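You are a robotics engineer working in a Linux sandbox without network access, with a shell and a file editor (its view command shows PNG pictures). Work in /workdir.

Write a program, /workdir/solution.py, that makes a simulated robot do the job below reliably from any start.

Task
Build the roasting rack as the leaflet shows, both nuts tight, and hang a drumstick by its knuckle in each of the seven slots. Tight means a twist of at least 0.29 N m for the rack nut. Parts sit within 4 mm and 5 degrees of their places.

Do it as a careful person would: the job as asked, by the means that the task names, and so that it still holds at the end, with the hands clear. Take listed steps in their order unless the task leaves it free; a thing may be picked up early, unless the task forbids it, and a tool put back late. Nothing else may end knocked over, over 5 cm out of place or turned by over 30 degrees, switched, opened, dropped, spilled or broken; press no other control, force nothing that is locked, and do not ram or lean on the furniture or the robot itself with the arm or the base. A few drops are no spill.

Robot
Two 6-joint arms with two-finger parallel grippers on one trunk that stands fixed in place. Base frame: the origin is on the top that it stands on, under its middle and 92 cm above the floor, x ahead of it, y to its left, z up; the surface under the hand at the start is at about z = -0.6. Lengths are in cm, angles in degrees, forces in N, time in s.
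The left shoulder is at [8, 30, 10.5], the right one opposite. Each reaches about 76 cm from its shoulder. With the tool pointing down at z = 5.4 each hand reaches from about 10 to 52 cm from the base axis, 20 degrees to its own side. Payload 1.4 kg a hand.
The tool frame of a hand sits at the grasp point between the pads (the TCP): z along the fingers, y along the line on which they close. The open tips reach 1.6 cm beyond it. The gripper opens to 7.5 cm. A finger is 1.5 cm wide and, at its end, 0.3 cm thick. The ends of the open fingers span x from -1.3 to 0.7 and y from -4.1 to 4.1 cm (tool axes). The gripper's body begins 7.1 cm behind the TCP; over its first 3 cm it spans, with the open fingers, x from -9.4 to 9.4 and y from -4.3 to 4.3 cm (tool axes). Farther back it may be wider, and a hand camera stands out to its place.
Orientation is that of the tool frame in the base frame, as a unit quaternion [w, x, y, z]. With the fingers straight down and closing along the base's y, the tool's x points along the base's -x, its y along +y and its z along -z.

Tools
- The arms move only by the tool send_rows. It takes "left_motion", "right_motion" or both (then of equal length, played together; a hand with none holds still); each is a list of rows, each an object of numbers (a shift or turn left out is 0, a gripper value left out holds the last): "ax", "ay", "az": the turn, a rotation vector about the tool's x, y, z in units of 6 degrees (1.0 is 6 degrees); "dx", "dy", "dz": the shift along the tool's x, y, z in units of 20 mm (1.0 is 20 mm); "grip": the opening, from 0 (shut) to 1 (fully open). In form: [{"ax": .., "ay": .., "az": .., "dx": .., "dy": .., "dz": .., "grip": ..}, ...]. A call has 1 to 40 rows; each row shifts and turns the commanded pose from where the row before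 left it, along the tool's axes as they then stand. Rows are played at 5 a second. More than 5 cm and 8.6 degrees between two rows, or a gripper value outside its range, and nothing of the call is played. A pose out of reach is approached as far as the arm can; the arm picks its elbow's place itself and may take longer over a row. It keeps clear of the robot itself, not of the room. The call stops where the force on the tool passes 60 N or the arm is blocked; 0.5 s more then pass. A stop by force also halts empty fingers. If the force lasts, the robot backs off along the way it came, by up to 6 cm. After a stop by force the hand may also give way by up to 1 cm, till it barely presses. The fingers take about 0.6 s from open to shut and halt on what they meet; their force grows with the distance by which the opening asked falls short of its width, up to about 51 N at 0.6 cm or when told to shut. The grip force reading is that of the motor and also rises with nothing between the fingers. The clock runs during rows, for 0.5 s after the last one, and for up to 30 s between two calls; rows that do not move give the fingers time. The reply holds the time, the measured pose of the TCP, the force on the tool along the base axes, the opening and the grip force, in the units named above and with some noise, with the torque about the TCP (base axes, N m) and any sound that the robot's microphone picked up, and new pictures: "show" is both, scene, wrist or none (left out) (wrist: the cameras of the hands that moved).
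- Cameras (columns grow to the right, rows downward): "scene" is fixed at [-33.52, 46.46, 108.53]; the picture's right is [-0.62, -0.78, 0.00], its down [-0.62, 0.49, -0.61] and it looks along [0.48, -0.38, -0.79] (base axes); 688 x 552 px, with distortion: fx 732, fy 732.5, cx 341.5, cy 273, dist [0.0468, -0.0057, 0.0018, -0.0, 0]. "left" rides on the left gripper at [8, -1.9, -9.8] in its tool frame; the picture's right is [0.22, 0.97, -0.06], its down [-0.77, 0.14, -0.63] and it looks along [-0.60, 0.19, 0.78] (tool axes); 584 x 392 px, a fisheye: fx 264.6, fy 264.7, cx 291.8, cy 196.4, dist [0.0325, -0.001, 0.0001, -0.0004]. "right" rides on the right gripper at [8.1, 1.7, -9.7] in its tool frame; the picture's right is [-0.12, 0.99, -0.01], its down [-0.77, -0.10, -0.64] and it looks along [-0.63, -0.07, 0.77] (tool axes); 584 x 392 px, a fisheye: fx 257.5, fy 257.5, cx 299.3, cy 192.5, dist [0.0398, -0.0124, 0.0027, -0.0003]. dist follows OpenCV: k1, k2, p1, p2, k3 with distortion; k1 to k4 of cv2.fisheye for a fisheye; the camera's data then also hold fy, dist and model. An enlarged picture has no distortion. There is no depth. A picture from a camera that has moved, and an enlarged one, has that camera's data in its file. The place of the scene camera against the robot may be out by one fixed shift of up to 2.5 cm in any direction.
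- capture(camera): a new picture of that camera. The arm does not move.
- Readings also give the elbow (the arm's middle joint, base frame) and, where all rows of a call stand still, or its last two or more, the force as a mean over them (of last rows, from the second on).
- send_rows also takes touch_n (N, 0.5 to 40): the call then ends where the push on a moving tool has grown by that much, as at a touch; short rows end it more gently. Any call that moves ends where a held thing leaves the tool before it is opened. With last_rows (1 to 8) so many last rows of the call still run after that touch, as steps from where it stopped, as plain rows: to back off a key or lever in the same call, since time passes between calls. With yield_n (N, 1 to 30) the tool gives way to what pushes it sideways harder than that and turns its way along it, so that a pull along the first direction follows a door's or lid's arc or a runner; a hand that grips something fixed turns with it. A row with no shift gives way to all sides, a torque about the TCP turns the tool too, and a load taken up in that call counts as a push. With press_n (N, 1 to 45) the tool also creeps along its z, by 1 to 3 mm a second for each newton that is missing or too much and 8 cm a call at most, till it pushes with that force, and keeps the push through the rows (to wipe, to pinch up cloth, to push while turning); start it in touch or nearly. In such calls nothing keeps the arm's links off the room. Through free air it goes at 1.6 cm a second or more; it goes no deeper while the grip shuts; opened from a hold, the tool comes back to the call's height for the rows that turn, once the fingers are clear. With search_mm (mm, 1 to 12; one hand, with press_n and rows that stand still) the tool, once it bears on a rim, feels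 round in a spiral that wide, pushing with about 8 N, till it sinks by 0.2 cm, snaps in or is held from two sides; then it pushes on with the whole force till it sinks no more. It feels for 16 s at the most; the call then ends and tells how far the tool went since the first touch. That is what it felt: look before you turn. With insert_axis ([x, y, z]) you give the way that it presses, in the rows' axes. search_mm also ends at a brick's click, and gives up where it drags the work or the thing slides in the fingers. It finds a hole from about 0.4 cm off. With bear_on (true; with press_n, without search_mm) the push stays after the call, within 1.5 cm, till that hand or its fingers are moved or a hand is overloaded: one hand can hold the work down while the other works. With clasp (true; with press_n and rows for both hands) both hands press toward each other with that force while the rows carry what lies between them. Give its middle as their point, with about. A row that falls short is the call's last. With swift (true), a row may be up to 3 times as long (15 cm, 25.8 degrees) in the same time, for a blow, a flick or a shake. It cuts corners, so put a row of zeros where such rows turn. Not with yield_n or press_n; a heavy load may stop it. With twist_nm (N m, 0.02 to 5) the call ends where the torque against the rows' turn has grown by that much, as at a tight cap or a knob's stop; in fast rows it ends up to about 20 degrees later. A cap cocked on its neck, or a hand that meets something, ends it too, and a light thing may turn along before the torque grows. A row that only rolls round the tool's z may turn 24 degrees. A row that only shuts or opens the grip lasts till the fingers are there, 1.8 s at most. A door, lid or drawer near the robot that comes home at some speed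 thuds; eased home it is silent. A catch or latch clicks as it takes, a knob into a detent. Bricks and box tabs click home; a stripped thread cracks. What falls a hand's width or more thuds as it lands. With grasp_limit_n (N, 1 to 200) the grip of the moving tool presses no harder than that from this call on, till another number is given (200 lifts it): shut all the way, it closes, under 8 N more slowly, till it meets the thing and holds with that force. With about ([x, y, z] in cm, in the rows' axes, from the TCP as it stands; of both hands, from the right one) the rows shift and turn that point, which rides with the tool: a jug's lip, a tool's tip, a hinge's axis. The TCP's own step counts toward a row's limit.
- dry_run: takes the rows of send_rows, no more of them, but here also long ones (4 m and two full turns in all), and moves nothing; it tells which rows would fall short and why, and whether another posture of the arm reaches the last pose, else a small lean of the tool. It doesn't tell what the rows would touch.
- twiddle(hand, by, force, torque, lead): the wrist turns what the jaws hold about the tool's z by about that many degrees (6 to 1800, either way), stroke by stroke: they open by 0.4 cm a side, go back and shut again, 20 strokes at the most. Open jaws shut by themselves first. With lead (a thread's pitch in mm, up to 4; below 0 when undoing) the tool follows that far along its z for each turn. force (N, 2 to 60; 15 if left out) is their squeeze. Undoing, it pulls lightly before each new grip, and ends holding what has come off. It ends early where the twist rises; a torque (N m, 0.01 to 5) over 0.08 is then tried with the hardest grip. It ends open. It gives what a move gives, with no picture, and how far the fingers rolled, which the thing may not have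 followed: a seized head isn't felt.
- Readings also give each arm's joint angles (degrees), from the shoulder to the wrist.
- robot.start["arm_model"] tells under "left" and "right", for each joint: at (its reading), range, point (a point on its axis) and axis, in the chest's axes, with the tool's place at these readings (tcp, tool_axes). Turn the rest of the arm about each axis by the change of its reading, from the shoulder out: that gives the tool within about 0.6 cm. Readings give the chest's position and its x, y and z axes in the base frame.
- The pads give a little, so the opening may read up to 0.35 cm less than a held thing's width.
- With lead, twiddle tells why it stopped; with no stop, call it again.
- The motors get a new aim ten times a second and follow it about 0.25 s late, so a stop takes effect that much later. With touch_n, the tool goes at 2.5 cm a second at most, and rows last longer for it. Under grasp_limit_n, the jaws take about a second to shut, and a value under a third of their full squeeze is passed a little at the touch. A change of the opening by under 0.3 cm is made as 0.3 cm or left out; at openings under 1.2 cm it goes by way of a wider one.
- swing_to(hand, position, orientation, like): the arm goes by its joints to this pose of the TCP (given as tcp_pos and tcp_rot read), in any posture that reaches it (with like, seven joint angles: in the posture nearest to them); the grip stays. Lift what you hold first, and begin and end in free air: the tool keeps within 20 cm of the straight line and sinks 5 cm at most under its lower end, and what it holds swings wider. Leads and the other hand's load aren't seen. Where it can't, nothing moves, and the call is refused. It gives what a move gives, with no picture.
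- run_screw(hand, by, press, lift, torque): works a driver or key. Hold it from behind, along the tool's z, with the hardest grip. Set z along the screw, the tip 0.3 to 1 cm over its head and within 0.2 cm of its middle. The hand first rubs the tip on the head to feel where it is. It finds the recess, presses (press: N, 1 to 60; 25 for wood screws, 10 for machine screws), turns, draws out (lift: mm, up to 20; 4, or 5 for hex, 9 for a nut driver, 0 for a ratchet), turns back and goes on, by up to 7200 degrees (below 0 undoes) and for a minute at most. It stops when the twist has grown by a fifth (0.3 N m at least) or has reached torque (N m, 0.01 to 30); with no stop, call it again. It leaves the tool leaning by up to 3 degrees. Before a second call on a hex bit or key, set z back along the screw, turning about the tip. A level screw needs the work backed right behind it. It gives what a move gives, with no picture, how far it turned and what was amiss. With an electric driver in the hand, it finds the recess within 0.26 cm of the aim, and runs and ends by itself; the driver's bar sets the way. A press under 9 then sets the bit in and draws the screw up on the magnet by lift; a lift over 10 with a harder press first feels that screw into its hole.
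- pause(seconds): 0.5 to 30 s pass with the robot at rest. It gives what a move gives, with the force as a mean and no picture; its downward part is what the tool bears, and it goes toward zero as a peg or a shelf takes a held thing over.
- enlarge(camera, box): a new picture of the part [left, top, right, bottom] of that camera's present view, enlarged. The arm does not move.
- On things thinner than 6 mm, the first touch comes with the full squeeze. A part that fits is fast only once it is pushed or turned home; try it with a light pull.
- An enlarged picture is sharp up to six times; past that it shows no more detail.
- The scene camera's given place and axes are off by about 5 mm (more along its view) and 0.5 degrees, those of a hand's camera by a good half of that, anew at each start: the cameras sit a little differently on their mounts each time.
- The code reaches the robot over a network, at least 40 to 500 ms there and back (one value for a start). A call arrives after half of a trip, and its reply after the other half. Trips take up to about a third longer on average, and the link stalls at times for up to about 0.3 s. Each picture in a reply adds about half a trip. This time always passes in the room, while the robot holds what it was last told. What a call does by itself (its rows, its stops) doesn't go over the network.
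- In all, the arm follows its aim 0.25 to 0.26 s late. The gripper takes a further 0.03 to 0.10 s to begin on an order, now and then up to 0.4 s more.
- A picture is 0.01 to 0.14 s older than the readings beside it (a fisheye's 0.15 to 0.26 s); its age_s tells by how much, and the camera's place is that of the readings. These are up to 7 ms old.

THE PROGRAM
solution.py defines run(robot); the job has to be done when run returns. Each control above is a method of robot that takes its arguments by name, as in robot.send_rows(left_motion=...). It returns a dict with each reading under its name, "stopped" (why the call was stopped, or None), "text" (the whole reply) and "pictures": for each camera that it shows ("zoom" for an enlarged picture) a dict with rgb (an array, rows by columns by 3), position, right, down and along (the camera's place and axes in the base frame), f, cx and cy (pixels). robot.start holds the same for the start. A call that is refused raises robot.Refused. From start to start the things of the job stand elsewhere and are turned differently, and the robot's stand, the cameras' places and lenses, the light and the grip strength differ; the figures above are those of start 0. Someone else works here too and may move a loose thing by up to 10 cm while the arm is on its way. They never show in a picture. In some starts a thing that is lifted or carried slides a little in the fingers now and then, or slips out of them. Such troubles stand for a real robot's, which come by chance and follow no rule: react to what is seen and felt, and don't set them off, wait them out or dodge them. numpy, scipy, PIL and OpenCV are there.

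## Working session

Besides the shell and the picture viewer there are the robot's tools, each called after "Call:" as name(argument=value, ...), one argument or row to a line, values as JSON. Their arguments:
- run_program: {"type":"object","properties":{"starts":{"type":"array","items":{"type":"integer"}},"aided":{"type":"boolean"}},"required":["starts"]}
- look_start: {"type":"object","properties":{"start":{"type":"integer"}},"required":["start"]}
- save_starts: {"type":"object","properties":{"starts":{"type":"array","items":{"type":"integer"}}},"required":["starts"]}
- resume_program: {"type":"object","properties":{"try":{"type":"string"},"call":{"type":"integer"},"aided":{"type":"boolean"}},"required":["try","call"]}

Start 0 reads:
clock: 0.0
left_tcp_pos: [39.61, 29.49, 12.74]
left_tcp_rot: [-0.005, 0.0, 1.0, -0.003]
left_wrist_force: [-0.6, 0.0, -0.5]
left_ft_torque: [-0.02, 0.0, -0.02]
left_opening: 7.51
left_finger_force: 0.1
left_joint angles: [0.6, 25.0, 0.0, 73.6, 82.1, 89.5, 0.5]
left_elbow: [19.21, 29.91, 34.39]
right_tcp_pos: [39.69, -29.52, 12.36]
right_tcp_rot: [-0.009, 0.0, 1.0, 0.003]
right_wrist_force: [0.3, -0.1, 0.0]
right_ft_torque: [0.02, -0.03, -0.03]
right_opening: 7.51
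right_finger_force: 0.1
right_joint angles: [0.6, 25.5, 0.0, 73.8, 81.7, 89.6, 0.6]
right_elbow: [19.41, -29.88, 34.29]
chest position: [0.0, 0.01, 10.5]
chest axes: [[1.0, 0.0, 0.0], [0.0, 1.0, 0.0], [0.0, 0.0, 1.0]]
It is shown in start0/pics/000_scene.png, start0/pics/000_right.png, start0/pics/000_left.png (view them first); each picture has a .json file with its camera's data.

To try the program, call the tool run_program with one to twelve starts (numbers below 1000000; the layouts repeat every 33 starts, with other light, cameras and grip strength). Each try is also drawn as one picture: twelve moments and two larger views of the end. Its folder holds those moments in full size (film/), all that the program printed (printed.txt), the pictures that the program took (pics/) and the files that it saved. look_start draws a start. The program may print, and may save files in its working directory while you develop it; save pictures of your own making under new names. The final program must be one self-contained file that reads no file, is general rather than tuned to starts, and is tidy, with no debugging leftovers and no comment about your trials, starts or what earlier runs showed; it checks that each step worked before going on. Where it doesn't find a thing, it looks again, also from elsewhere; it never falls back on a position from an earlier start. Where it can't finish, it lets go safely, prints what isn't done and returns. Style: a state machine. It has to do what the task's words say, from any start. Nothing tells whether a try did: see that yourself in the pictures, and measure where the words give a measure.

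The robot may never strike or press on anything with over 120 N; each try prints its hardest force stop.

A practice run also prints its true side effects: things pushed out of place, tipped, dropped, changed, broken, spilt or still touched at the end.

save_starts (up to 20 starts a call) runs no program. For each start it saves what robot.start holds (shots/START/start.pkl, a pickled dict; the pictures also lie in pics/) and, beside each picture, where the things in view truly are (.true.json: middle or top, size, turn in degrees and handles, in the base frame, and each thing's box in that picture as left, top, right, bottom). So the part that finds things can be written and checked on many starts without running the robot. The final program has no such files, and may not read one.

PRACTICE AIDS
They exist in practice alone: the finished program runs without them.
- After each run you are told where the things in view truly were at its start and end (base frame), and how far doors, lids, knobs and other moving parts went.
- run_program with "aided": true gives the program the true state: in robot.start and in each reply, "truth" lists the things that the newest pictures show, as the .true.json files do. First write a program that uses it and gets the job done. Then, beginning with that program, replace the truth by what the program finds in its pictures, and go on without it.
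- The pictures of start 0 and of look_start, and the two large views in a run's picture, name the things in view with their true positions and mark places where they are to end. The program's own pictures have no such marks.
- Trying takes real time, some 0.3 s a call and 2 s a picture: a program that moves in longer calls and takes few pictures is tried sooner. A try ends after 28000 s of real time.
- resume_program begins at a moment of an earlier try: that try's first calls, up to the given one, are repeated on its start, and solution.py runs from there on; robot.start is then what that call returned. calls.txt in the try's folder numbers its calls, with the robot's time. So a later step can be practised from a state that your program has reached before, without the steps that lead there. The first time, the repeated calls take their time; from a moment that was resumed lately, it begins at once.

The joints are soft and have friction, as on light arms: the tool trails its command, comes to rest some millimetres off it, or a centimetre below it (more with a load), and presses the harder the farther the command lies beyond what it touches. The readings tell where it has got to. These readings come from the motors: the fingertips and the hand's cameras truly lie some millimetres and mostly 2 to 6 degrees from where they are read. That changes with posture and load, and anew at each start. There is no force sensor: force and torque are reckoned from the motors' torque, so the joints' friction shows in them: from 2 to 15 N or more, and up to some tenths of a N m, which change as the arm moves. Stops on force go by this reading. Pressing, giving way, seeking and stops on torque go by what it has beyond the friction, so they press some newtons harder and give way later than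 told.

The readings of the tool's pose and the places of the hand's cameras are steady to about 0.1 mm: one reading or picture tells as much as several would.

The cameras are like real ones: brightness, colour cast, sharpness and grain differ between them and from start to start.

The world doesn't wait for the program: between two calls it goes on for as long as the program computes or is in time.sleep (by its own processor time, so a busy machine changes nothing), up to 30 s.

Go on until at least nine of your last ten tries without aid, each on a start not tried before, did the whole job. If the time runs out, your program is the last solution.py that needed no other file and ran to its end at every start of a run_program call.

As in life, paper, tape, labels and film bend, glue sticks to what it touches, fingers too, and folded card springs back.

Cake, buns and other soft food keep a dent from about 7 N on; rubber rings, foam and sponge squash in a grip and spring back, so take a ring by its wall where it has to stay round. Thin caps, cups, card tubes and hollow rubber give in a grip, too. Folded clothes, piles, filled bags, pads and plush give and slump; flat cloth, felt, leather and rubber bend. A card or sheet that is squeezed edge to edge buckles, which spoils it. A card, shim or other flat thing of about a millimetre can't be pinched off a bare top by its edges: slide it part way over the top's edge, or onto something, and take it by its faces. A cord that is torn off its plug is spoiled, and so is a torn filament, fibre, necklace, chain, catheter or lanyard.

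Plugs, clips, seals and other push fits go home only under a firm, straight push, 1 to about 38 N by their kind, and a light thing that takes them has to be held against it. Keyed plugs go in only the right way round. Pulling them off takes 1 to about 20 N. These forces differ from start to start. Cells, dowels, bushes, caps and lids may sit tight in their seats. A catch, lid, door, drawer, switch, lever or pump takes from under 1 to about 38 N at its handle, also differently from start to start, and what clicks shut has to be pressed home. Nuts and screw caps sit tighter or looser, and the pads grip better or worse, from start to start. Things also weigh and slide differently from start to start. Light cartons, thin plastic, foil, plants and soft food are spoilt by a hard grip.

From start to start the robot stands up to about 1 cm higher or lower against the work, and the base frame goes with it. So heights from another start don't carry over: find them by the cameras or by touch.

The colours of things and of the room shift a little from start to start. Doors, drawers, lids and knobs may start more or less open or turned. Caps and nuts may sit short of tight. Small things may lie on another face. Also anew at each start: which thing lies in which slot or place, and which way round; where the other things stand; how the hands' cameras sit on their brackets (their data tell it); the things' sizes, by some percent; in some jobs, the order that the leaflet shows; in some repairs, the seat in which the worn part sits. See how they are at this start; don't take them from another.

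```bash
cd /workdir; ls -laR . | head -50; cat start0/pics/*.json; nproc; free -g; python3 -c "import cv2,scipy,numpy;print(cv2.__version__,scipy.__version__,numpy.__version__)"; pip list 2>/dev/null
```

```text
.:
total 16
drwxr-xr-x  4 agent agent 4096 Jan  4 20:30 .
drwxr-xr-x 22 root  root  4096 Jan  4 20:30 ..
drwxr-xr-x  2 agent agent 4096 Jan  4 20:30 pics
drwxr-xr-x  3 agent agent 4096 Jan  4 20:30 start0

./pics:
total 8
drwxr-xr-x 2 agent agent 4096 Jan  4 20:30 .
drwxr-xr-x 4 agent agent 4096 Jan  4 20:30 ..

./start0:
total 12
drwxr-xr-x 3 agent agent 4096 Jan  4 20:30 .
drwxr-xr-x 4 agent agent 4096 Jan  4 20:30 ..
drwxr-xr-x 2 agent agent 4096 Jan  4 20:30 pics

./start0/pics:
total 1300
drwxr-xr-x 2 agent agent   4096 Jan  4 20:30 .
drwxr-xr-x 3 agent agent   4096 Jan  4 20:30 ..
-rw-r--r-- 1 agent agent    270 Jan  1  1970 000_left.json
-rw-r--r-- 1 agent agent 280695 Jan  1  1970 000_left.png
-rw-r--r-- 1 agent agent    272 Jan  1  1970 000_right.json
-rw-r--r-- 1 agent agent 378162 Jan  1  1970 000_right.png
-rw-r--r-- 1 agent agent    274 Jan  1  1970 000_scene.json
-rw-r--r-- 1 agent agent 644912 Jan  1  1970 000_scene.png
{"position": [31.65, 27.78, 22.68], "right": [-0.2214, 0.9736, 0.0562], "down": [0.772, 0.1398, 0.6201], "along": [0.5959, 0.1807, -0.7825], "f": 264.6, "cx": 291.8, "cy": 196.4, "fy": 264.7, "dist": [0.0325, -0.001, 0.0001, -0.0004], "model": "fisheye", "age_s": 0.187}{"position": [31.68, -27.9, 22.25], "right": [0.1247, 0.992, 0.0189], "down": [0.7755, -0.1093, 0.6218], "along": [0.6189, -0.0629, -0.7829], "f": 257.5, "cx": 299.3, "cy": 192.5, "fy": 257.5, "dist": [0.0398, -0.0124, 0.0027, -0.0003], "model": "fisheye", "age_s": 0.243}{"position": [-33.52, 46.46, 108.53], "right": [-0.6226, -0.7826, 0.0], "down": [-0.6212, 0.4942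, -0.6081], "along": [0.4759, -0.3786, -0.7938], "f": 732.0, "cx": 341.5, "cy": 273.0, "fy": 732.5, "dist": [0.0468, -0.0057, 0.0018, -0.0, 0], "model": "radial", "age_s": 0.076}2
               total        used        free      shared  buff/cache   available
Mem:               3           0           3           0           0           3
Swap:              0           0           0
4.12.0 1.16.1 2.3.5
```

View /workdir/start0/pics/000_scene.png

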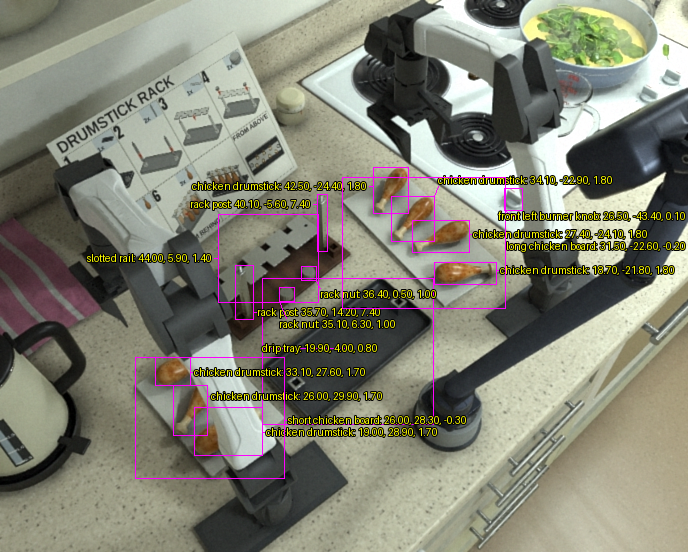

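View /workdir/start0/pics/000_right.png

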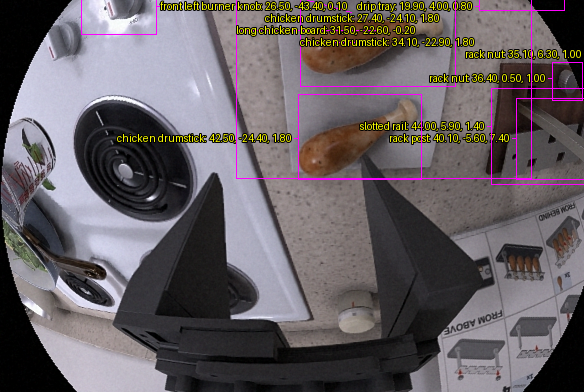

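View /workdir/start0/pics/000_left.png

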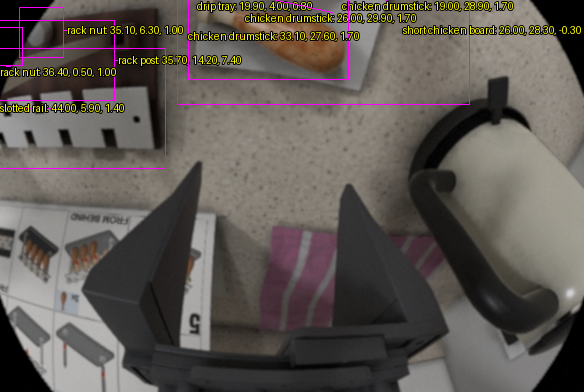

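Call:
save_starts(
  starts=[0,1,2,3,4,5,6,7,8,9,10,11,12,13,14,15,16,17,18,19],
)

```text
shots/0: start.pkl, pics/000_scene.true.json, pics/000_right.true.json, pics/000_left.true.json
shots/1: start.pkl, pics/000_scene.true.json, pics/000_right.true.json, pics/000_left.true.json
shots/2: start.pkl, pics/000_scene.true.json, pics/000_right.true.json, pics/000_left.true.json
shots/3: start.pkl, pics/000_scene.true.json, pics/000_right.true.json, pics/000_left.true.json
shots/4: start.pkl, pics/000_scene.true.json, pics/000_right.true.json, pics/000_left.true.json
shots/5: start.pkl, pics/000_scene.true.json, pics/000_right.true.json, pics/000_left.true.json
shots/6: start.pkl, pics/000_scene.true.json, pics/000_right.true.json, pics/000_left.true.json
shots/7: start.pkl, pics/000_scene.true.json, pics/000_right.true.json, pics/000_left.true.json
shots/8: start.pkl, pics/000_scene.true.json, pics/000_right.true.json, pics/000_left.true.json
shots/9: start.pkl, pics/000_scene.true.json, pics/000_right.true.json, pics/000_left.true.json
shots/10: start.pkl, pics/000_scene.true.json, pics/000_right.true.json, pics/000_left.true.json
shots/11: start.pkl, pics/000_scene.true.json, pics/000_right.true.json, pics/000_left.true.json
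shots/12: start.pkl, pics/000_scene.true.json, pics/000_right.true.json, pics/000_left.true.json
shots/13: start.pkl, pics/000_scene.true.json, pics/000_right.true.json, pics/000_left.true.json
shots/14: start.pkl, pics/000_scene.true.json, pics/000_right.true.json, pics/000_left.true.json
shots/15: start.pkl, pics/000_scene.true.json, pics/000_right.true.json, pics/000_left.true.json
shots/16: start.pkl, pics/000_scene.true.json, pics/000_right.true.json, pics/000_left.true.json
shots/17: start.pkl, pics/000_scene.true.json, pics/000_right.true.json, pics/000_left.true.json
shots/18: start.pkl, pics/000_scene.true.json, pics/000_right.true.json, pics/000_left.true.json
shots/19: start.pkl, pics/000_scene.true.json, pics/000_right.true.json, pics/000_left.true.json
```

```bash
cd /workdir; ls -R shots | head -40; cat shots/0/pics/*scene*.true.json
```

```text
shots:
0
1
10
11
12
13
14
15
16
17
18
19
2
3
4
5
6
7
8
9

shots/0:
pics
start.pkl

shots/0/pics:
000_left.json
000_left.png
000_left.true.json
000_right.json
000_right.png
000_right.true.json
000_scene.json
000_scene.png
000_scene.true.json

shots/1:
pics
start.pkl
{"time_s": 0.0, "things": [{"name": "drip tray", "centre": [19.9, 4.0, 0.8], "size": [28.3, 13.6, 2.9], "yaw": -86.0, "tilt": 0, "foot_top_z": [-0.6, 2.3], "box": [262, 278, 433, 424]}, {"name": "rack post", "centre": [35.7, 14.2, 7.4], "size": [1.2, 1.2, 14.6], "yaw": 99.0, "tilt": 0, "foot_top_z": [0.1, 14.8], "box": [235, 265, 253, 319]}, {"name": "rack post", "centre": [40.1, -5.6, 7.4], "size": [1.2, 1.2, 14.6], "yaw": 109.0, "tilt": 0, "foot_top_z": [0.1, 14.8], "box": [317, 194, 327, 251]}, {"name": "slotted rail", "centre": [44.0, 5.9, 1.4], "size": [26.1, 5.8, 0.3], "yaw": 98.0, "tilt": 0, "foot_top_z": [1.3, 1.6], "box": [218, 214, 318, 302]},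 {"name": "chicken drumstick", "centre": [19.0, 28.9, 1.7], "size": [4.0, 3.8, 11.3], "yaw": -3.0, "tilt": 95, "foot_top_z": [-0.7, 4.1], "box": [194, 407, 262, 455]}, {"name": "chicken drumstick", "centre": [26.0, 29.9, 1.7], "size": [4.0, 3.8, 11.3], "yaw": -157.0, "tilt": 95, "foot_top_z": [-0.7, 4.1], "box": [173, 385, 207, 435]}, {"name": "chicken drumstick", "centre": [33.1, 27.6, 1.7], "size": [4.0, 3.8, 11.3], "yaw": -6.0, "tilt": 95, "foot_top_z": [-0.7, 4.1], "box": [155, 357, 190, 385]}, {"name": "chicken drumstick", "centre": [18.7, -21.8, 1.8], "size": [4.0, 3.8, 11.3], "yaw": -28.0, "tilt": 95, "foot_top_z": [-0.6, 4.2], "box": [434, 262, 496, 284]}, {"name": "chicken drumstick", "centre": [27.4, -24.1, 1.8], "size": [4.0, 3.8, 11.3], "yaw": 166.0, "tilt": 95, "foot_top_z": [-0.6, 4.2], "box": [412, 220, 469, 252]}, {"name": "chicken drumstick", "centre": [34.1, -22.9, 1.8], "size": [4.0, 3.8, 11.3], "yaw": -168.0, "tilt": 95, "foot_top_z": [-0.6, 4.2], "box": [391, 196, 434, 241]}, {"name": "chicken drumstick", "centre": [42.5, -24.4, 1.8], "size": [4.0, 3.8, 11.3], "yaw": -156.0, "tilt": 95, "foot_top_z": [-0.6, 4.2], "box": [373, 167, 408, 213]}, {"name": "rack nut", "centre": [35.1, 6.3, 1.0], "size": [2.5, 2.5, 1.7], "yaw": -66.0, "tilt": 0, "foot_top_z": [0.1, 1.8], "box": [279, 287, 294, 301]}, {"name": "rack nut", "centre": [36.4, 0.5, 1.0], "size": [2.5, 2.5, 1.7], "yaw": 43.0, "tilt": 0, "foot_top_z": [0.1, 1.8], "box": [301, 266, 316, 280]}, {"name": "long chicken board", "centre": [31.5, -22.6, -0.2], "size": [14.9, 31.4, 0.8], "yaw": -93.0, "tilt": 0, "foot_top_z": [-0.6, 0.2], "box": [342, 177, 505, 308]}, {"name": "short chicken board", "centre": [26.0, 28.3, -0.3], "size": [14.4, 21.2, 0.8], "yaw": -86.0, "tilt": 0, "foot_top_z": [-0.6, 0.1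], "box": [135, 357, 284, 478]}, {"name": "front left burner knob", "centre": [26.5, -43.4, 0.1], "handles": [[26.5, -43.4, 0.9]], "moves": "turns", "axis": [0.0, 0.0, 1.0], "pivot": [26.5, -43.4, -1.0], "now": 0.0, "shut_open": [0.0, 180.0], "box": [504, 188, 522, 210]}]}
```

```bash
cd /workdir; cat > v.py <<'E'
import pickle,numpy as np,json
from PIL import Image
s=pickle.load(open('shots/0/start.pkl','rb'))
for k,v in s.items():
    if k=='pictures':
        for c,p in v.items(): print(c,{a:(b if a!='rgb' else b.shape) for a,b in p.items()})
    else: print(k,repr(v))
im=Image.open('shots/0/pics/000_scene.png'); im.resize((1376,1104),Image.LANCZOS).save('/tmp/a.png')
W=Image.new('RGB',(688*3,552*2))
for i in range(6): W.paste(Image.open(f'shots/{i+1}/pics/000_scene.png'),(688*(i%3),552*(i//3)))
W.save('/tmp/b.png')
E
python3 v.py
```

```text
stopped None
text 'clock: 0.0\nleft_tcp_pos: [39.61, 29.49, 12.74]\nleft_tcp_rot: [-0.005, 0.0, 1.0, -0.003]\nleft_wrist_force: [-0.6, 0.0, -0.5]\nleft_ft_torque: [-0.02, 0.0, -0.02]\nleft_opening: 7.51\nleft_finger_force: 0.1\nleft_joint angles: [0.6, 25.0, 0.0, 73.6, 82.1, 89.5, 0.5]\nleft_elbow: [19.21, 29.91, 34.39]\nright_tcp_pos: [39.69, -29.52, 12.36]\nright_tcp_rot: [-0.009, 0.0, 1.0, 0.003]\nright_wrist_force: [0.3, -0.1, 0.0]\nright_ft_torque: [0.02, -0.03, -0.03]\nright_opening: 7.51\nright_finger_force: 0.1\nright_joint angles: [0.6, 25.5, 0.0, 73.8, 81.7, 89.6, 0.6]\nright_elbow: [19.41, -29.88, 34.29]\nchest position: [0.0, 0.01, 10.5]\nchest axes: [[1.0, 0.0, 0.0], [0.0, 1.0, 0.0], [0.0, 0.0, 1.0]]'
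clock 0.0
left_tcp_pos [39.61, 29.49, 12.74]
left_tcp_rot [-0.005, 0.0, 1.0, -0.003]
left_wrist_force [-0.6, 0.0, -0.5]
left_ft_torque [-0.02, 0.0, -0.02]
left_opening 7.51
left_finger_force 0.1
left_joint angles [0.6, 25.0, 0.0, 73.6, 82.1, 89.5, 0.5]
left_elbow [19.21, 29.91, 34.39]
right_tcp_pos [39.69, -29.52, 12.36]
right_tcp_rot [-0.009, 0.0, 1.0, 0.003]
right_wrist_force [0.3, -0.1, 0.0]
right_ft_torque [0.02, -0.03, -0.03]
right_opening 7.51
right_finger_force 0.1
right_joint angles [0.6, 25.5, 0.0, 73.8, 81.7, 89.6, 0.6]
right_elbow [19.41, -29.88, 34.29]
chest position [0.0, 0.01, 10.5]
chest axes [[1.0, 0.0, 0.0], [0.0, 1.0, 0.0], [0.0, 0.0, 1.0]]
scene {'position': array([-33.52,  46.46, 108.53]), 'right': array([-0.6226, -0.7826,  0.    ]), 'down': array([-0.6212,  0.4942, -0.6081]), 'along': array([ 0.4759, -0.3786, -0.7938]), 'f': 732.0, 'cx': 341.5, 'cy': 273.0, 'fy': 732.5, 'dist': array([ 0.0468, -0.0057,  0.0018, -0.    ,  0.    ]), 'model': 'radial', 'age_s': 0.076, 'rgb': (552, 688, 3)}
right {'position': array([ 31.68, -27.9 ,  22.25]), 'right': array([0.1247, 0.992 , 0.0189]), 'down': array([ 0.7755, -0.1093,  0.6218]), 'along': array([ 0.6189, -0.0629, -0.7829]), 'f': 257.5, 'cx': 299.3, 'cy': 192.5, 'fy': 257.5, 'dist': array([ 0.0398, -0.0124,  0.0027, -0.0003]), 'model': 'fisheye', 'age_s': 0.243, 'rgb': (392, 584, 3)}
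left {'position': array([31.65, 27.78, 22.68]), 'right': array([-0.2214,  0.9736,  0.0562]), 'down': array([0.772 , 0.1398, 0.6201]), 'along': array([ 0.5959,  0.1807, -0.7825]), 'f': 264.6, 'cx': 291.8, 'cy': 196.4, 'fy': 264.7, 'dist': array([ 0.0325, -0.001 ,  0.0001, -0.0004]), 'model': 'fisheye', 'age_s': 0.187, 'rgb': (392, 584, 3)}
arm_model {'left': {'at': [0.58, 24.99, 0.0, 73.56, 82.07, 89.54, 0.53], 'range': [[-148.0, 173.0], [-88.0, 118.0], [0.0, 0.0], [2.0, 175.0], [-88.0, 88.0], [2.0, 178.0], [-118.0, 118.0]], 'point': [[6.0, 30.0, -4.09], [8.0, 29.98, 0.0], [8.0, 29.98, 0.0], [19.15, 29.87, 23.93], [44.27, 29.61, 26.22], [48.14, 29.58, 18.78], [44.15, 29.59, 15.29]], 'axis': [[0.0, 0.0, -1.0], [0.01, 1.0, 0.0], [0.0, 0.0, 0.0], [0.01, 1.0, 0.0], [0.01, 1.0, 0.0], [0.9999, -0.01, -0.0108], [0.0109, 0.0078, 0.9999]], 'slides': [False, False, False, False, False, False, False], 'tcp': [39.61, 29.49, 2.24], 'tool_axes': [[-0.9999, 0.0007, 0.0109], [0.0007, 1.0, -0.0079], [-0.0109, -0.0078, -0.9999]]}, 'right': {'at': [0.57, 25.47, 0.0, 73.81, 81.73, 89.56, 0.59], 'range': [[-148.0, 173.0], [-88.0, 118.0], [0.0, 0.0], [2.0, 175.0], [-88.0, 88.0], [2.0, 178.0], [-118.0, 118.0]], 'point': [[6.0, -30.0, -4.09], [8.0, -29.98, 0.0], [8.0, -29.98, 0.0], [19.35, -29.87, 23.84], [44.5, -29.62, 25.81], [48.32, -29.58, 18.34], [44.3, -29.59, 14.88]], 'axis': [[0.0, 0.0, 1.0], [-0.0099, 1.0, 0.0], [0.0, 0.0, 0.0], [-0.0099, 1.0, 0.0], [-0.0099, 1.0, 0.0], [-0.9998, -0.0099, 0.0175], [-0.0176, 0.0075, -0.9998]], 'slides': [False, False, False, False, False, False, False], 'tcp': [39.68, -29.5, 1.86], 'tool_axes': [[-0.9998, 0.0004, 0.0176], [0.0005, 1.0, 0.0075], [-0.0176, 0.0075, -0.9998]]}}
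```

View /tmp/a.png

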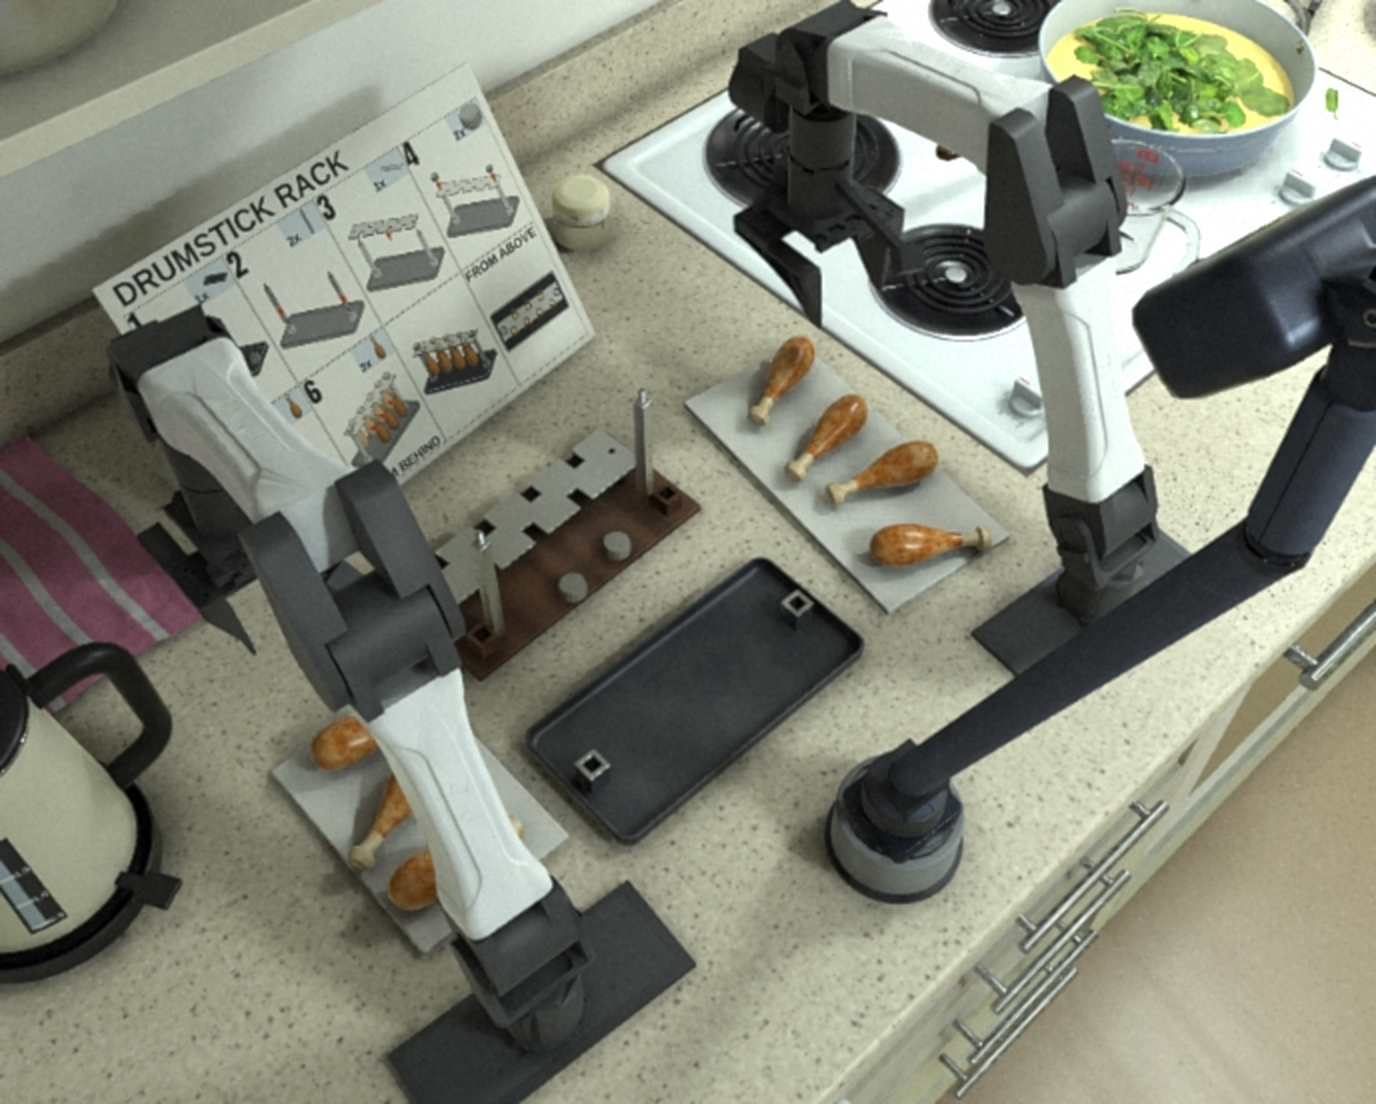

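View /tmp/b.png

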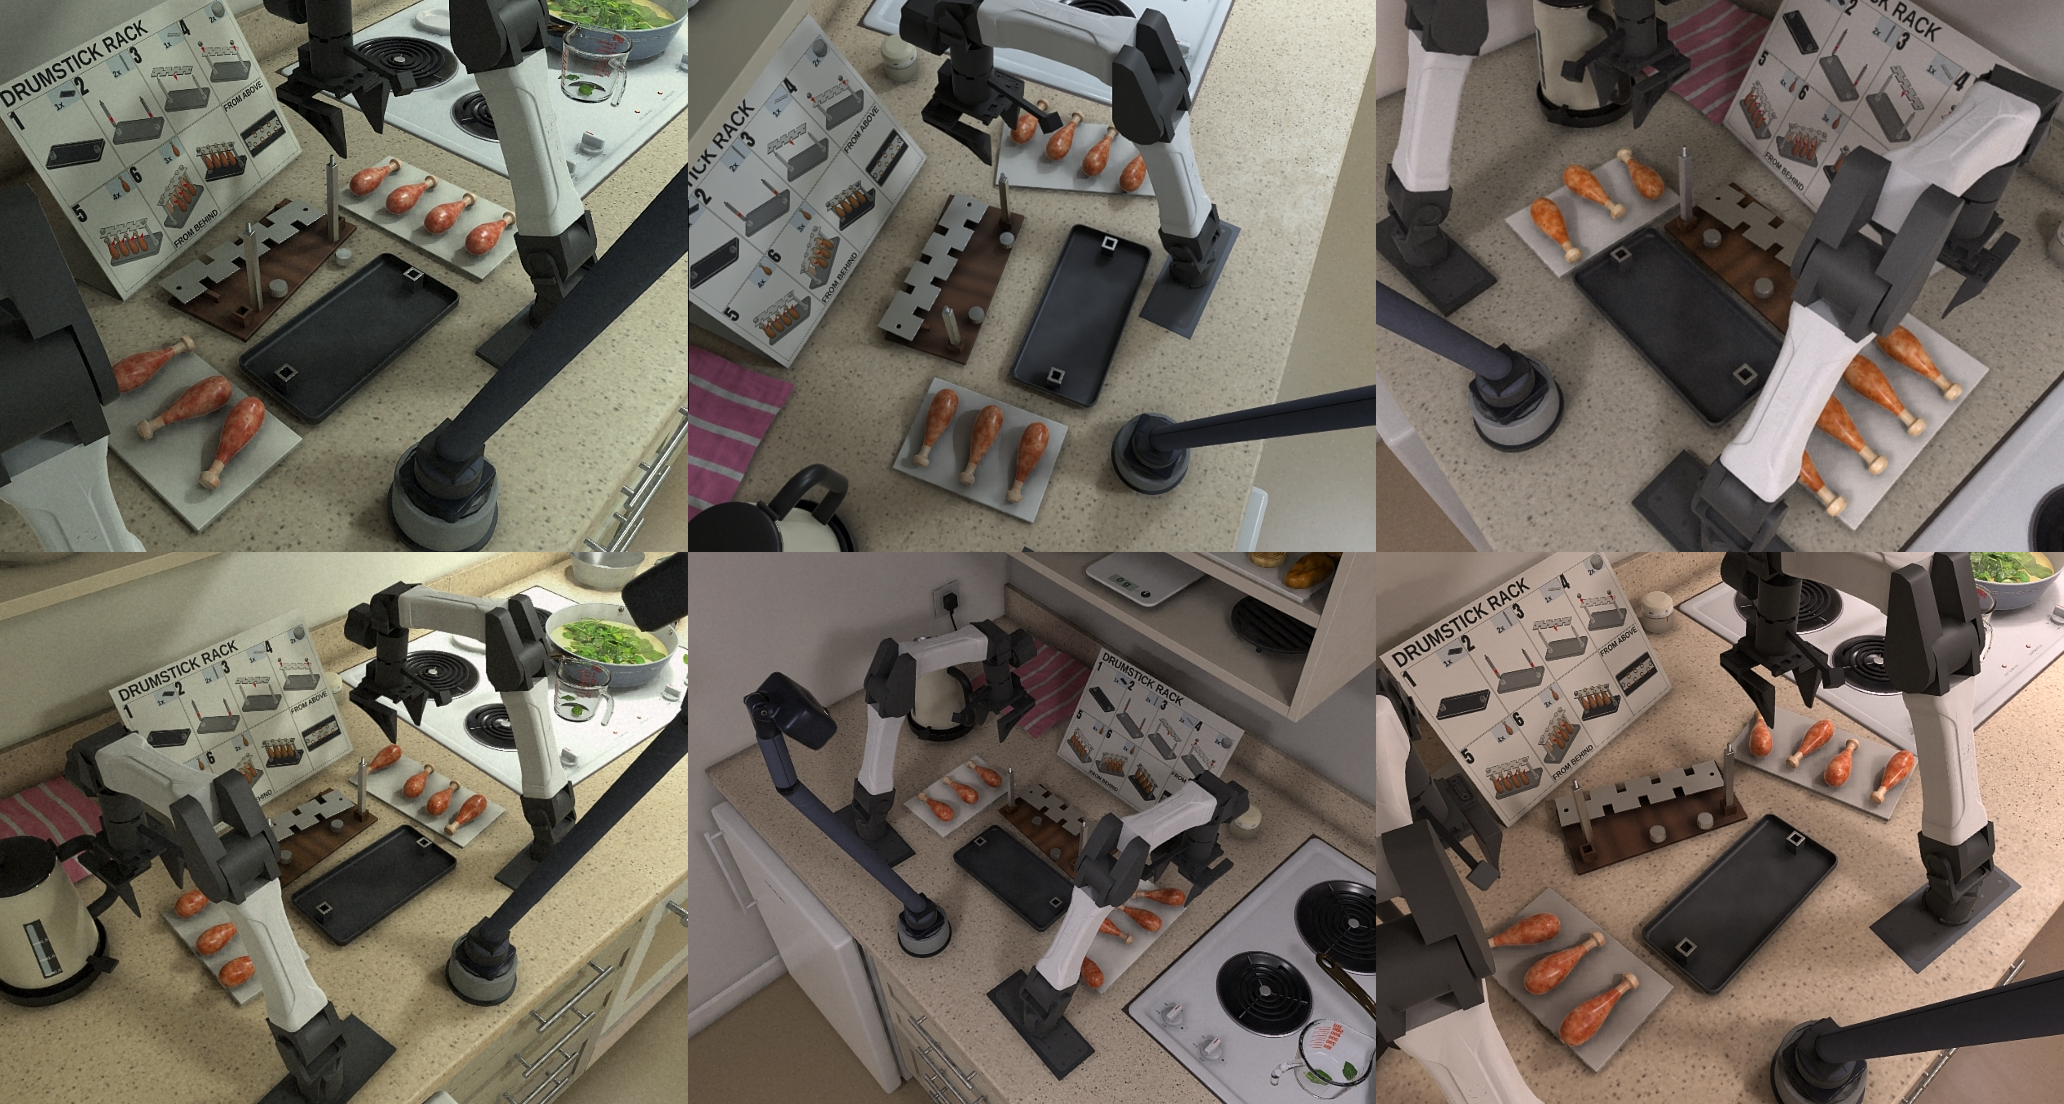

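Call:
save_starts(
  starts=[20,21,22,23,24,25,26,27,28,29,30,31,32,33,34,35,36,37,38,39],
)

```text
shots/20: start.pkl, pics/000_scene.true.json, pics/000_right.true.json, pics/000_left.true.json
shots/21: start.pkl, pics/000_scene.true.json, pics/000_right.true.json, pics/000_left.true.json
shots/22: start.pkl, pics/000_scene.true.json, pics/000_right.true.json, pics/000_left.true.json
shots/23: start.pkl, pics/000_scene.true.json, pics/000_right.true.json, pics/000_left.true.json
shots/24: start.pkl, pics/000_scene.true.json, pics/000_right.true.json, pics/000_left.true.json
shots/25: start.pkl, pics/000_scene.true.json, pics/000_right.true.json, pics/000_left.true.json
shots/26: start.pkl, pics/000_scene.true.json, pics/000_right.true.json, pics/000_left.true.json
shots/27: start.pkl, pics/000_scene.true.json, pics/000_right.true.json, pics/000_left.true.json
shots/28: start.pkl, pics/000_scene.true.json, pics/000_right.true.json, pics/000_left.true.json
shots/29: start.pkl, pics/000_scene.true.json, pics/000_right.true.json, pics/000_left.true.json
shots/30: start.pkl, pics/000_scene.true.json, pics/000_right.true.json, pics/000_left.true.json
shots/31: start.pkl, pics/000_scene.true.json, pics/000_right.true.json, pics/000_left.true.json
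shots/32: start.pkl, pics/000_scene.true.json, pics/000_right.true.json, pics/000_left.true.json
shots/33: start.pkl, pics/000_scene.true.json, pics/000_right.true.json, pics/000_left.true.json
shots/34: start.pkl, pics/000_scene.true.json, pics/000_right.true.json, pics/000_left.true.json
shots/35: start.pkl, pics/000_scene.true.json, pics/000_right.true.json, pics/000_left.true.json
shots/36: start.pkl, pics/000_scene.true.json, pics/000_right.true.json, pics/000_left.true.json
shots/37: start.pkl, pics/000_scene.true.json, pics/000_right.true.json, pics/000_left.true.json
shots/38: start.pkl, pics/000_scene.true.json, pics/000_right.true.json, pics/000_left.true.json
shots/39: start.pkl, pics/000_scene.true.json, pics/000_right.true.json, pics/000_left.true.json
```

```bash
cd /workdir; cat > v.py <<'E'
import pickle,numpy as np,json
for i in range(40):
    s=pickle.load(open(f'shots/{i}/start.pkl','rb'))
    T={}
    for c in ('scene','left','right'):
        for t in json.load(open(f'shots/{i}/pics/000_{c}.true.json'))['things']:
            T[(t['name'],tuple(t['centre']))]=t
    p=s['pictures']['scene']
    g=lambda n:[t for t in T.values() if t['name']==n]
    f=lambda t:f"({t['centre'][0]:.0f},{t['centre'][1]:.0f} y{t['yaw']:.0f})"
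    print(i,'cam',p['position'].round(),round(p['f']),'tray',[f(t) for t in g('drip tray')],g('drip tray')[0]['size'],g('drip tray')[0]['foot_top_z'][0],'rail',[f(t) for t in g('slotted rail')],g('slotted rail')[0]['size'],'post',*[f(t) for t in g('rack post')],g('rack post')[0]['size'],'nut',*[f(t) for t in g('rack nut')],[t['size'] for t in g('rack nut')][:1],[t['tilt'] for t in g('rack nut')],len(g('chicken drumstick')),g('chicken drumstick')[0]['size'])
E
python3 v.py | tr -d "'[]"
```

```text
0 cam -34.  46. 109. 732 tray (20,4 y-86) 28.3, 13.6, 2.9 -0.6 rail (44,6 y98) 26.1, 5.8, 0.3 post (36,14 y99) (40,-6 y109) 1.2, 1.2, 14.6 nut (35,6 y-66) (36,0 y43) 2.5, 2.5, 1.7 0, 0 7 4.0, 3.8, 11.3
1 cam -21.  34.  68. 754 tray (23,-11 y-89) 27.2, 13.1, 2.8 -0.7 rail (44,-11 y-89) 25.2, 5.6, 0.3 post (34,-5 y111) (37,-22 y96) 1.1, 1.1, 14.1 nut (34,-9 y44) (33,-20 y-100) 2.4, 2.4, 1.6 0, 0 7 3.8, 3.6, 10.9
2 cam   4.  29. 106. 739 tray (18,-15 y-84) 28.2, 13.6, 2.9 -0.1 rail (42,-12 y-87) 26.0, 5.8, 0.3 post (32,-2 y9) (36,-24 y99) 1.2, 1.2, 14.6 nut (32,-7 y119) (34,-21 y-119) 2.5, 2.5, 1.7 0, 0 7 3.9, 3.8, 11.3
3 cam -12. -44.  78. 671 tray (23,-5 y-96) 31.4, 15.2, 3.2 -0.9 rail (43,-8 y91) 29.0, 6.5, 0.3 post (36,6 y84) (34,-19 y84) 1.3, 1.3, 16.2 nut (36,1 y61) (35,-11 y-106) 2.8, 2.8, 1.8 0, 0 7 4.4, 4.2, 12.6
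4 cam -31.  64.  96. 739 tray (25,-4 y-96) 28.4, 13.7, 2.9 -0.7 rail (46,-3 y78) 26.3, 5.9, 0.3 post (38,8 y88) (38,-14 y-90) 1.2, 1.2, 14.7 nut (40,3 y6) (39,-9 y-128) 2.5, 2.5, 1.7 0, 0 7 4.0, 3.8, 11.4
5 cam -38. -81. 134. 762 tray (23,-1 y-84) 28.0, 13.5, 2.9 -0.5 rail (42,4 y97) 25.8, 5.8, 0.3 post (34,15 y90) (37,-7 y87) 1.2, 1.2, 14.5 nut (36,8 y-62) (34,-2 y-139) 2.5, 2.5, 1.6 0, 0 7 3.9, 3.7, 11.2
6 cam -13.  22.  77. 638 tray (24,-8 y-79) 27.7, 13.4, 2.9 -0.1 rail (48,-7 y71) 25.6, 5.7, 0.3 post (44,4 y86) (37,-16 y76) 1.1, 1.1, 14.3 nut (40,-4 y-15) (37,-12 y56) 2.5, 2.5, 1.6 0, 0 7 3.9, 3.7, 11.1
7 cam -21.  45.  92. 617 tray (22,-12 y-90) 31.0, 15.0, 3.2 -0.4 rail (42,-12 y79) 28.6, 6.4, 0.3 post (34,1 y-91) (34,-24 y0) 1.3, 1.3, 16.0 nut (34,-3 y50) (35,-16 y75) 2.8, 2.8, 1.8 0, 0 7 4.3, 4.1, 12.4
8 cam 13. 53. 75. 614 tray (22,-7 y-99) 28.9, 14.0, 3.0 -1.0 rail (43,-10 y-93) 26.7, 6.0, 0.3 post (35,-1 y85) (36,-22 y93) 1.2, 1.2, 15.0 nut (34,-5 y19) (36,-17 y-148) 2.6, 2.6, 1.7 0, 0 7 4.0, 3.8, 11.6
9 cam  7. 14. 99. 684 tray (18,-15 y-77) 30.5, 14.7, 3.2 -0.9 rail (41,-10 y-87) 28.2, 6.3, 0.3 post (31,0 y101) (35,-22 y94) 1.3, 1.3, 15.8 nut (32,-7 y89) (34,-14 y-125) 2.7, 2.7, 1.8 0, 0 7 4.3, 4.1, 12.2
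10 cam   2. -79.  34. 634 tray (25,-4 y-90) 26.9, 13.0, 2.8 -0.1 rail (46,-4 y91) 24.8, 5.6, 0.3 post (39,6 y91) (39,-15 y91) 1.1, 1.1, 13.9 nut (41,2 y140) (40,-12 y63) 2.4, 2.4, 1.6 0, 0 7 3.8, 3.6, 10.7
11 cam 24. 45. 83. 564 tray (23,-13 y-93) 30.0, 14.5, 3.1 -0.9 rail (45,-14 y-79) 27.7, 6.2, 0.3 post (36,-2 y93) (36,-24 y77) 1.2, 1.2, 15.5 nut (35,-12 y-14) (35,-19 y14) 2.7, 2.7, 1.8 0, 0 7 4.2, 4.0, 12.0
12 cam  4. -9. 96. 589 tray (19,1 y-104) 27.6, 13.3, 2.9 -0.2 rail (42,-3 y75) 25.5, 5.7, 0.3 post (38,10 y75) (33,-11 y75) 1.1, 1.1, 14.3 nut (38,3 y-15) (34,-6 y-171) 2.5, 2.5, 1.6 0, 0 7 3.9, 3.7, 11.0
13 cam -0.  5. 96. 696 tray (25,-1 y-91) 28.5, 13.7, 2.9 -0.2 rail (47,-3 y102) 26.3, 5.9, 0.3 post (38,8 y93) (42,-14 y89) 1.2, 1.2, 14.7 nut (40,3 y48) (40,-6 y29) 2.6, 2.6, 1.7 0, 0 7 4.0, 3.8, 11.4
14 cam -14.  35.  73. 735 tray (27,-11 y-79) 28.6, 13.8, 3.0 -0.9 rail (47,-7 y-77) 26.5, 5.9, 0.3 post (36,2 y106) (43,-20 y106) 1.2, 1.2, 14.8 nut (40,-2 y127) (39,-11 y-89) 2.6, 2.6, 1.7 0, 0 7 4.0, 3.8, 11.5
15 cam -31. -56. 120. 769 tray (21,-18 y-95) 30.7, 14.8, 3.2 -0.5 rail (42,-20 y90) 28.3, 6.3, 0.3 post (36,-7 y85) (34,-31 y85) 1.3, 1.3, 15.9 nut (34,-14 y-122) (33,-19 y170) 2.7, 2.7, 1.8 0, 0 7 4.3, 4.1, 12.3
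16 cam -140. -210.  109. 769 tray (20,-17 y-94) 31.4, 15.1, 3.2 -0.3 rail (41,-18 y-103) 29.0, 6.5, 0.3 post (34,-6 y85) (32,-30 y85) 1.3, 1.3, 16.2 nut (34,-14 y7) (32,-19 y51) 2.8, 2.8, 1.8 0, 0 7 4.4, 4.2, 12.6
17 cam -0. 38. 83. 639 tray (20,-14 y-79) 27.9, 13.5, 2.9 -0.9 rail (41,-13 y92) 25.8, 5.8, 0.3 post (33,-2 y93) (34,-24 y93) 1.2, 1.2, 14.4 nut (35,-6 y158) (36,-18 y39) 2.5, 2.5, 1.6 0, 0 7 3.9, 3.7, 11.2
18 cam -26.  33.  67. 718 tray (19,-5 y-92) 29.5, 14.3, 3.1 -0.4 rail (44,-6 y87) 27.3, 6.1, 0.3 post (36,4 y76) (34,-17 y177) 1.2, 1.2, 15.3 nut (38,-1 y142) (37,-8 y-41) 2.6, 2.6, 1.7 0, 0 7 4.1, 3.9, 11.8
19 cam -13.  35.  70. 616 tray (28,-9 y-81) 27.8, 13.4, 2.9 -0.6 rail (49,-6 y94) 25.7, 5.7, 0.3 post (40,5 y96) (42,-17 y96) 1.1, 1.1, 14.4 nut (42,-3 y-101) (40,-12 y-134) 2.5, 2.5, 1.6 0, 0 7 3.9, 3.7, 11.1
20 cam 20.  3. 97. 543 tray (25,-9 y-81) 28.8, 13.9, 3.0 -0.2 rail (46,-7 y-94) 26.6, 6.0, 0.3 post (39,3 y104) (39,-16 y9) 1.2, 1.2, 14.9 nut (40,-0 y-143) (38,-12 y-34) 2.6, 2.6, 1.7 0, 0 7 4.0, 3.8, 11.5
21 cam 15. -4. 98. 596 tray (27,-8 y-75) 28.9, 13.9, 3.0 -1.0 rail (51,-0 y86) 26.7, 6.0, 0.3 post (43,10 y94) (44,-13 y-85) 1.2, 1.2, 14.9 nut (46,4 y-37) (43,-10 y-24) 2.6, 2.6, 1.7 0, 0 7 4.0, 3.8, 11.5
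22 cam -1. -7. 99. 619 tray (21,-13 y-90) 28.7, 13.8, 3.0 0.0 rail (43,-14 y-72) 26.5, 5.9, 0.3 post (32,-5 y-78) (38,-29 y94) 1.2, 1.2, 14.8 nut (33,-10 y118) (37,-22 y62) 2.6, 2.6, 1.7 0, 0 7 4.0, 3.8, 11.5
23 cam  18. -48.  84. 585 tray (21,-2 y-82) 31.3, 15.1, 3.2 -0.3 rail (45,0 y89) 28.9, 6.5, 0.3 post (36,15 y10) (37,-10 y106) 1.3, 1.3, 16.2 nut (36,2 y-34) (38,-5 y113) 2.8, 2.8, 1.8 0, 0 7 4.4, 4.2, 12.5
24 cam -15.  29.  95. 739 tray (28,-21 y-80) 28.8, 13.9, 3.0 -0.9 rail (49,-17 y105) 26.6, 6.0, 0.3 post (39,-7 y102) (46,-28 y110) 1.2, 1.2, 14.9 nut (40,-11 y107) (43,-21 y-155) 2.6, 2.6, 1.7 0, 0 7 4.0, 3.8, 11.5
25 cam 23. 41. 84. 578 tray (20,-5 y-98) 27.8, 13.4, 2.9 -0.5 rail (45,-5 y-95) 25.6, 5.7, 0.3 post (37,6 y-179) (37,-16 y89) 1.1, 1.1, 14.4 nut (36,3 y162) (38,-11 y115) 2.5, 2.5, 1.6 0, 0 7 3.9, 3.7, 11.1
26 cam   -2. -110.   92. 739 tray (24,-20 y-80) 27.8, 13.4, 2.9 -0.3 rail (46,-18 y-77) 25.7, 5.8, 0.3 post (36,-9 y104) (43,-29 y112) 1.2, 1.2, 14.4 nut (38,-14 y8) (41,-23 y10) 2.5, 2.5, 1.6 0, 0 7 3.9, 3.7, 11.1
27 cam -7. 34. 82. 691 tray (24,-4 y-100) 30.9, 14.9, 3.2 -0.2 rail (48,-9 y80) 28.5, 6.4, 0.3 post (45,8 y79) (36,-17 y72) 1.3, 1.3, 16.0 nut (40,-2 y103) (40,-9 y-142) 2.8, 2.8, 1.8 0, 0 7 4.3, 4.1, 12.4
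28 cam  12. -70. 109. 732 tray (23,-2 y-87) 29.3, 14.2, 3.0 -0.3 rail (46,-1 y98) 27.1, 6.1, 0.3 post (37,10 y96) (42,-12 y89) 1.2, 1.2, 15.2 nut (38,2 y-137) (38,-7 y84) 2.6, 2.6, 1.7 0, 0 7 4.1, 3.9, 11.7
29 cam -10.  23.  79. 600 tray (26,-7 y-82) 27.3, 13.2, 2.8 -0.8 rail (46,-1 y-92) 25.2, 5.7, 0.3 post (38,8 y86) (39,-10 y96) 1.1, 1.1, 14.1 nut (39,3 y32) (39,-5 y-134) 2.4, 2.4, 1.6 0, 0 7 3.8, 3.6, 10.9
30 cam   4. -66. 111. 739 tray (26,-2 y-93) 30.2, 14.6, 3.1 -0.3 rail (47,0 y-79) 27.9, 6.3, 0.3 post (39,12 y91) (39,-10 y84) 1.3, 1.3, 15.6 nut (38,4 y164) (38,-3 y145) 2.7, 2.7, 1.8 0, 0 7 4.2, 4.0, 12.1
31 cam -14.  21.  82. 678 tray (27,-12 y-79) 28.4, 13.7, 2.9 -0.4 rail (47,-12 y-75) 26.3, 5.9, 0.3 post (37,-4 y107) (43,-25 y107) 1.2, 1.2, 14.7 nut (39,-8 y-172) (41,-19 y-111) 2.5, 2.5, 1.7 0, 0 7 4.0, 3.8, 11.4
32 cam  -41. -108.   81. 754 tray (22,-32 y-97) 30.4, 14.7, 3.1 -0.6 rail (43,-35 y-101) 28.1, 6.3, 0.3 post (35,-23 y92) (35,-47 y92) 1.3, 1.3, 15.7 nut (35,-30 y-180) (35,-34 y43) 2.7, 2.7, 1.8 0, 0 7 4.3, 4.0, 12.1
33 cam -14. -69. 102. 739 tray (20,4 y-86) 28.3, 13.6, 2.9 -0.6 rail (44,6 y98) 26.1, 5.8, 0.3 post (36,14 y99) (40,-6 y109) 1.2, 1.2, 14.6 nut (35,6 y-66) (36,0 y43) 2.5, 2.5, 1.7 0, 0 6 4.0, 3.8, 11.3
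34 cam -22.  28.  71. 737 tray (23,-11 y-89) 27.2, 13.1, 2.8 -0.7 rail (44,-11 y-89) 25.2, 5.6, 0.3 post (34,-5 y111) (37,-22 y96) 1.1, 1.1, 14.1 nut (34,-9 y44) (33,-20 y-100) 2.4, 2.4, 1.6 0, 0 7 3.8, 3.6, 10.9
35 cam  -1.  18. 108. 693 tray (18,-15 y-84) 28.2, 13.6, 2.9 -0.1 rail (42,-12 y-87) 26.0, 5.8, 0.3 post (32,-2 y9) (36,-24 y99) 1.2, 1.2, 14.6 nut (32,-7 y119) (34,-21 y-119) 2.5, 2.5, 1.7 0, 0 7 3.9, 3.8, 11.3
36 cam -102. -133.  116. 754 tray (23,-5 y-96) 31.4, 15.2, 3.2 -0.9 rail (43,-8 y91) 29.0, 6.5, 0.3 post (36,6 y84) (34,-19 y84) 1.3, 1.3, 16.2 nut (36,1 y61) (35,-11 y-106) 2.8, 2.8, 1.8 0, 0 7 4.4, 4.2, 12.6
37 cam  4. -4. 97. 634 tray (25,-4 y-96) 28.4, 13.7, 2.9 -0.7 rail (46,-3 y78) 26.3, 5.9, 0.3 post (38,8 y88) (38,-14 y-90) 1.2, 1.2, 14.7 nut (40,3 y6) (39,-9 y-128) 2.5, 2.5, 1.7 0, 0 7 4.0, 3.8, 11.4
38 cam -24. -71.  94. 739 tray (23,-1 y-84) 28.0, 13.5, 2.9 -0.5 rail (42,4 y97) 25.8, 5.8, 0.3 post (34,15 y90) (37,-7 y87) 1.2, 1.2, 14.5 nut (36,8 y-62) (34,-2 y-139) 2.5, 2.5, 1.6 0, 0 7 3.9, 3.7, 11.2
39 cam -11.  37.  67. 630 tray (24,-8 y-79) 27.7, 13.4, 2.9 -0.1 rail (48,-7 y71) 25.6, 5.7, 0.3 post (44,4 y86) (37,-16 y76) 1.1, 1.1, 14.3 nut (40,-4 y-15) (37,-12 y56) 2.5, 2.5, 1.6 0, 0 7 3.9, 3.7, 11.1
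```

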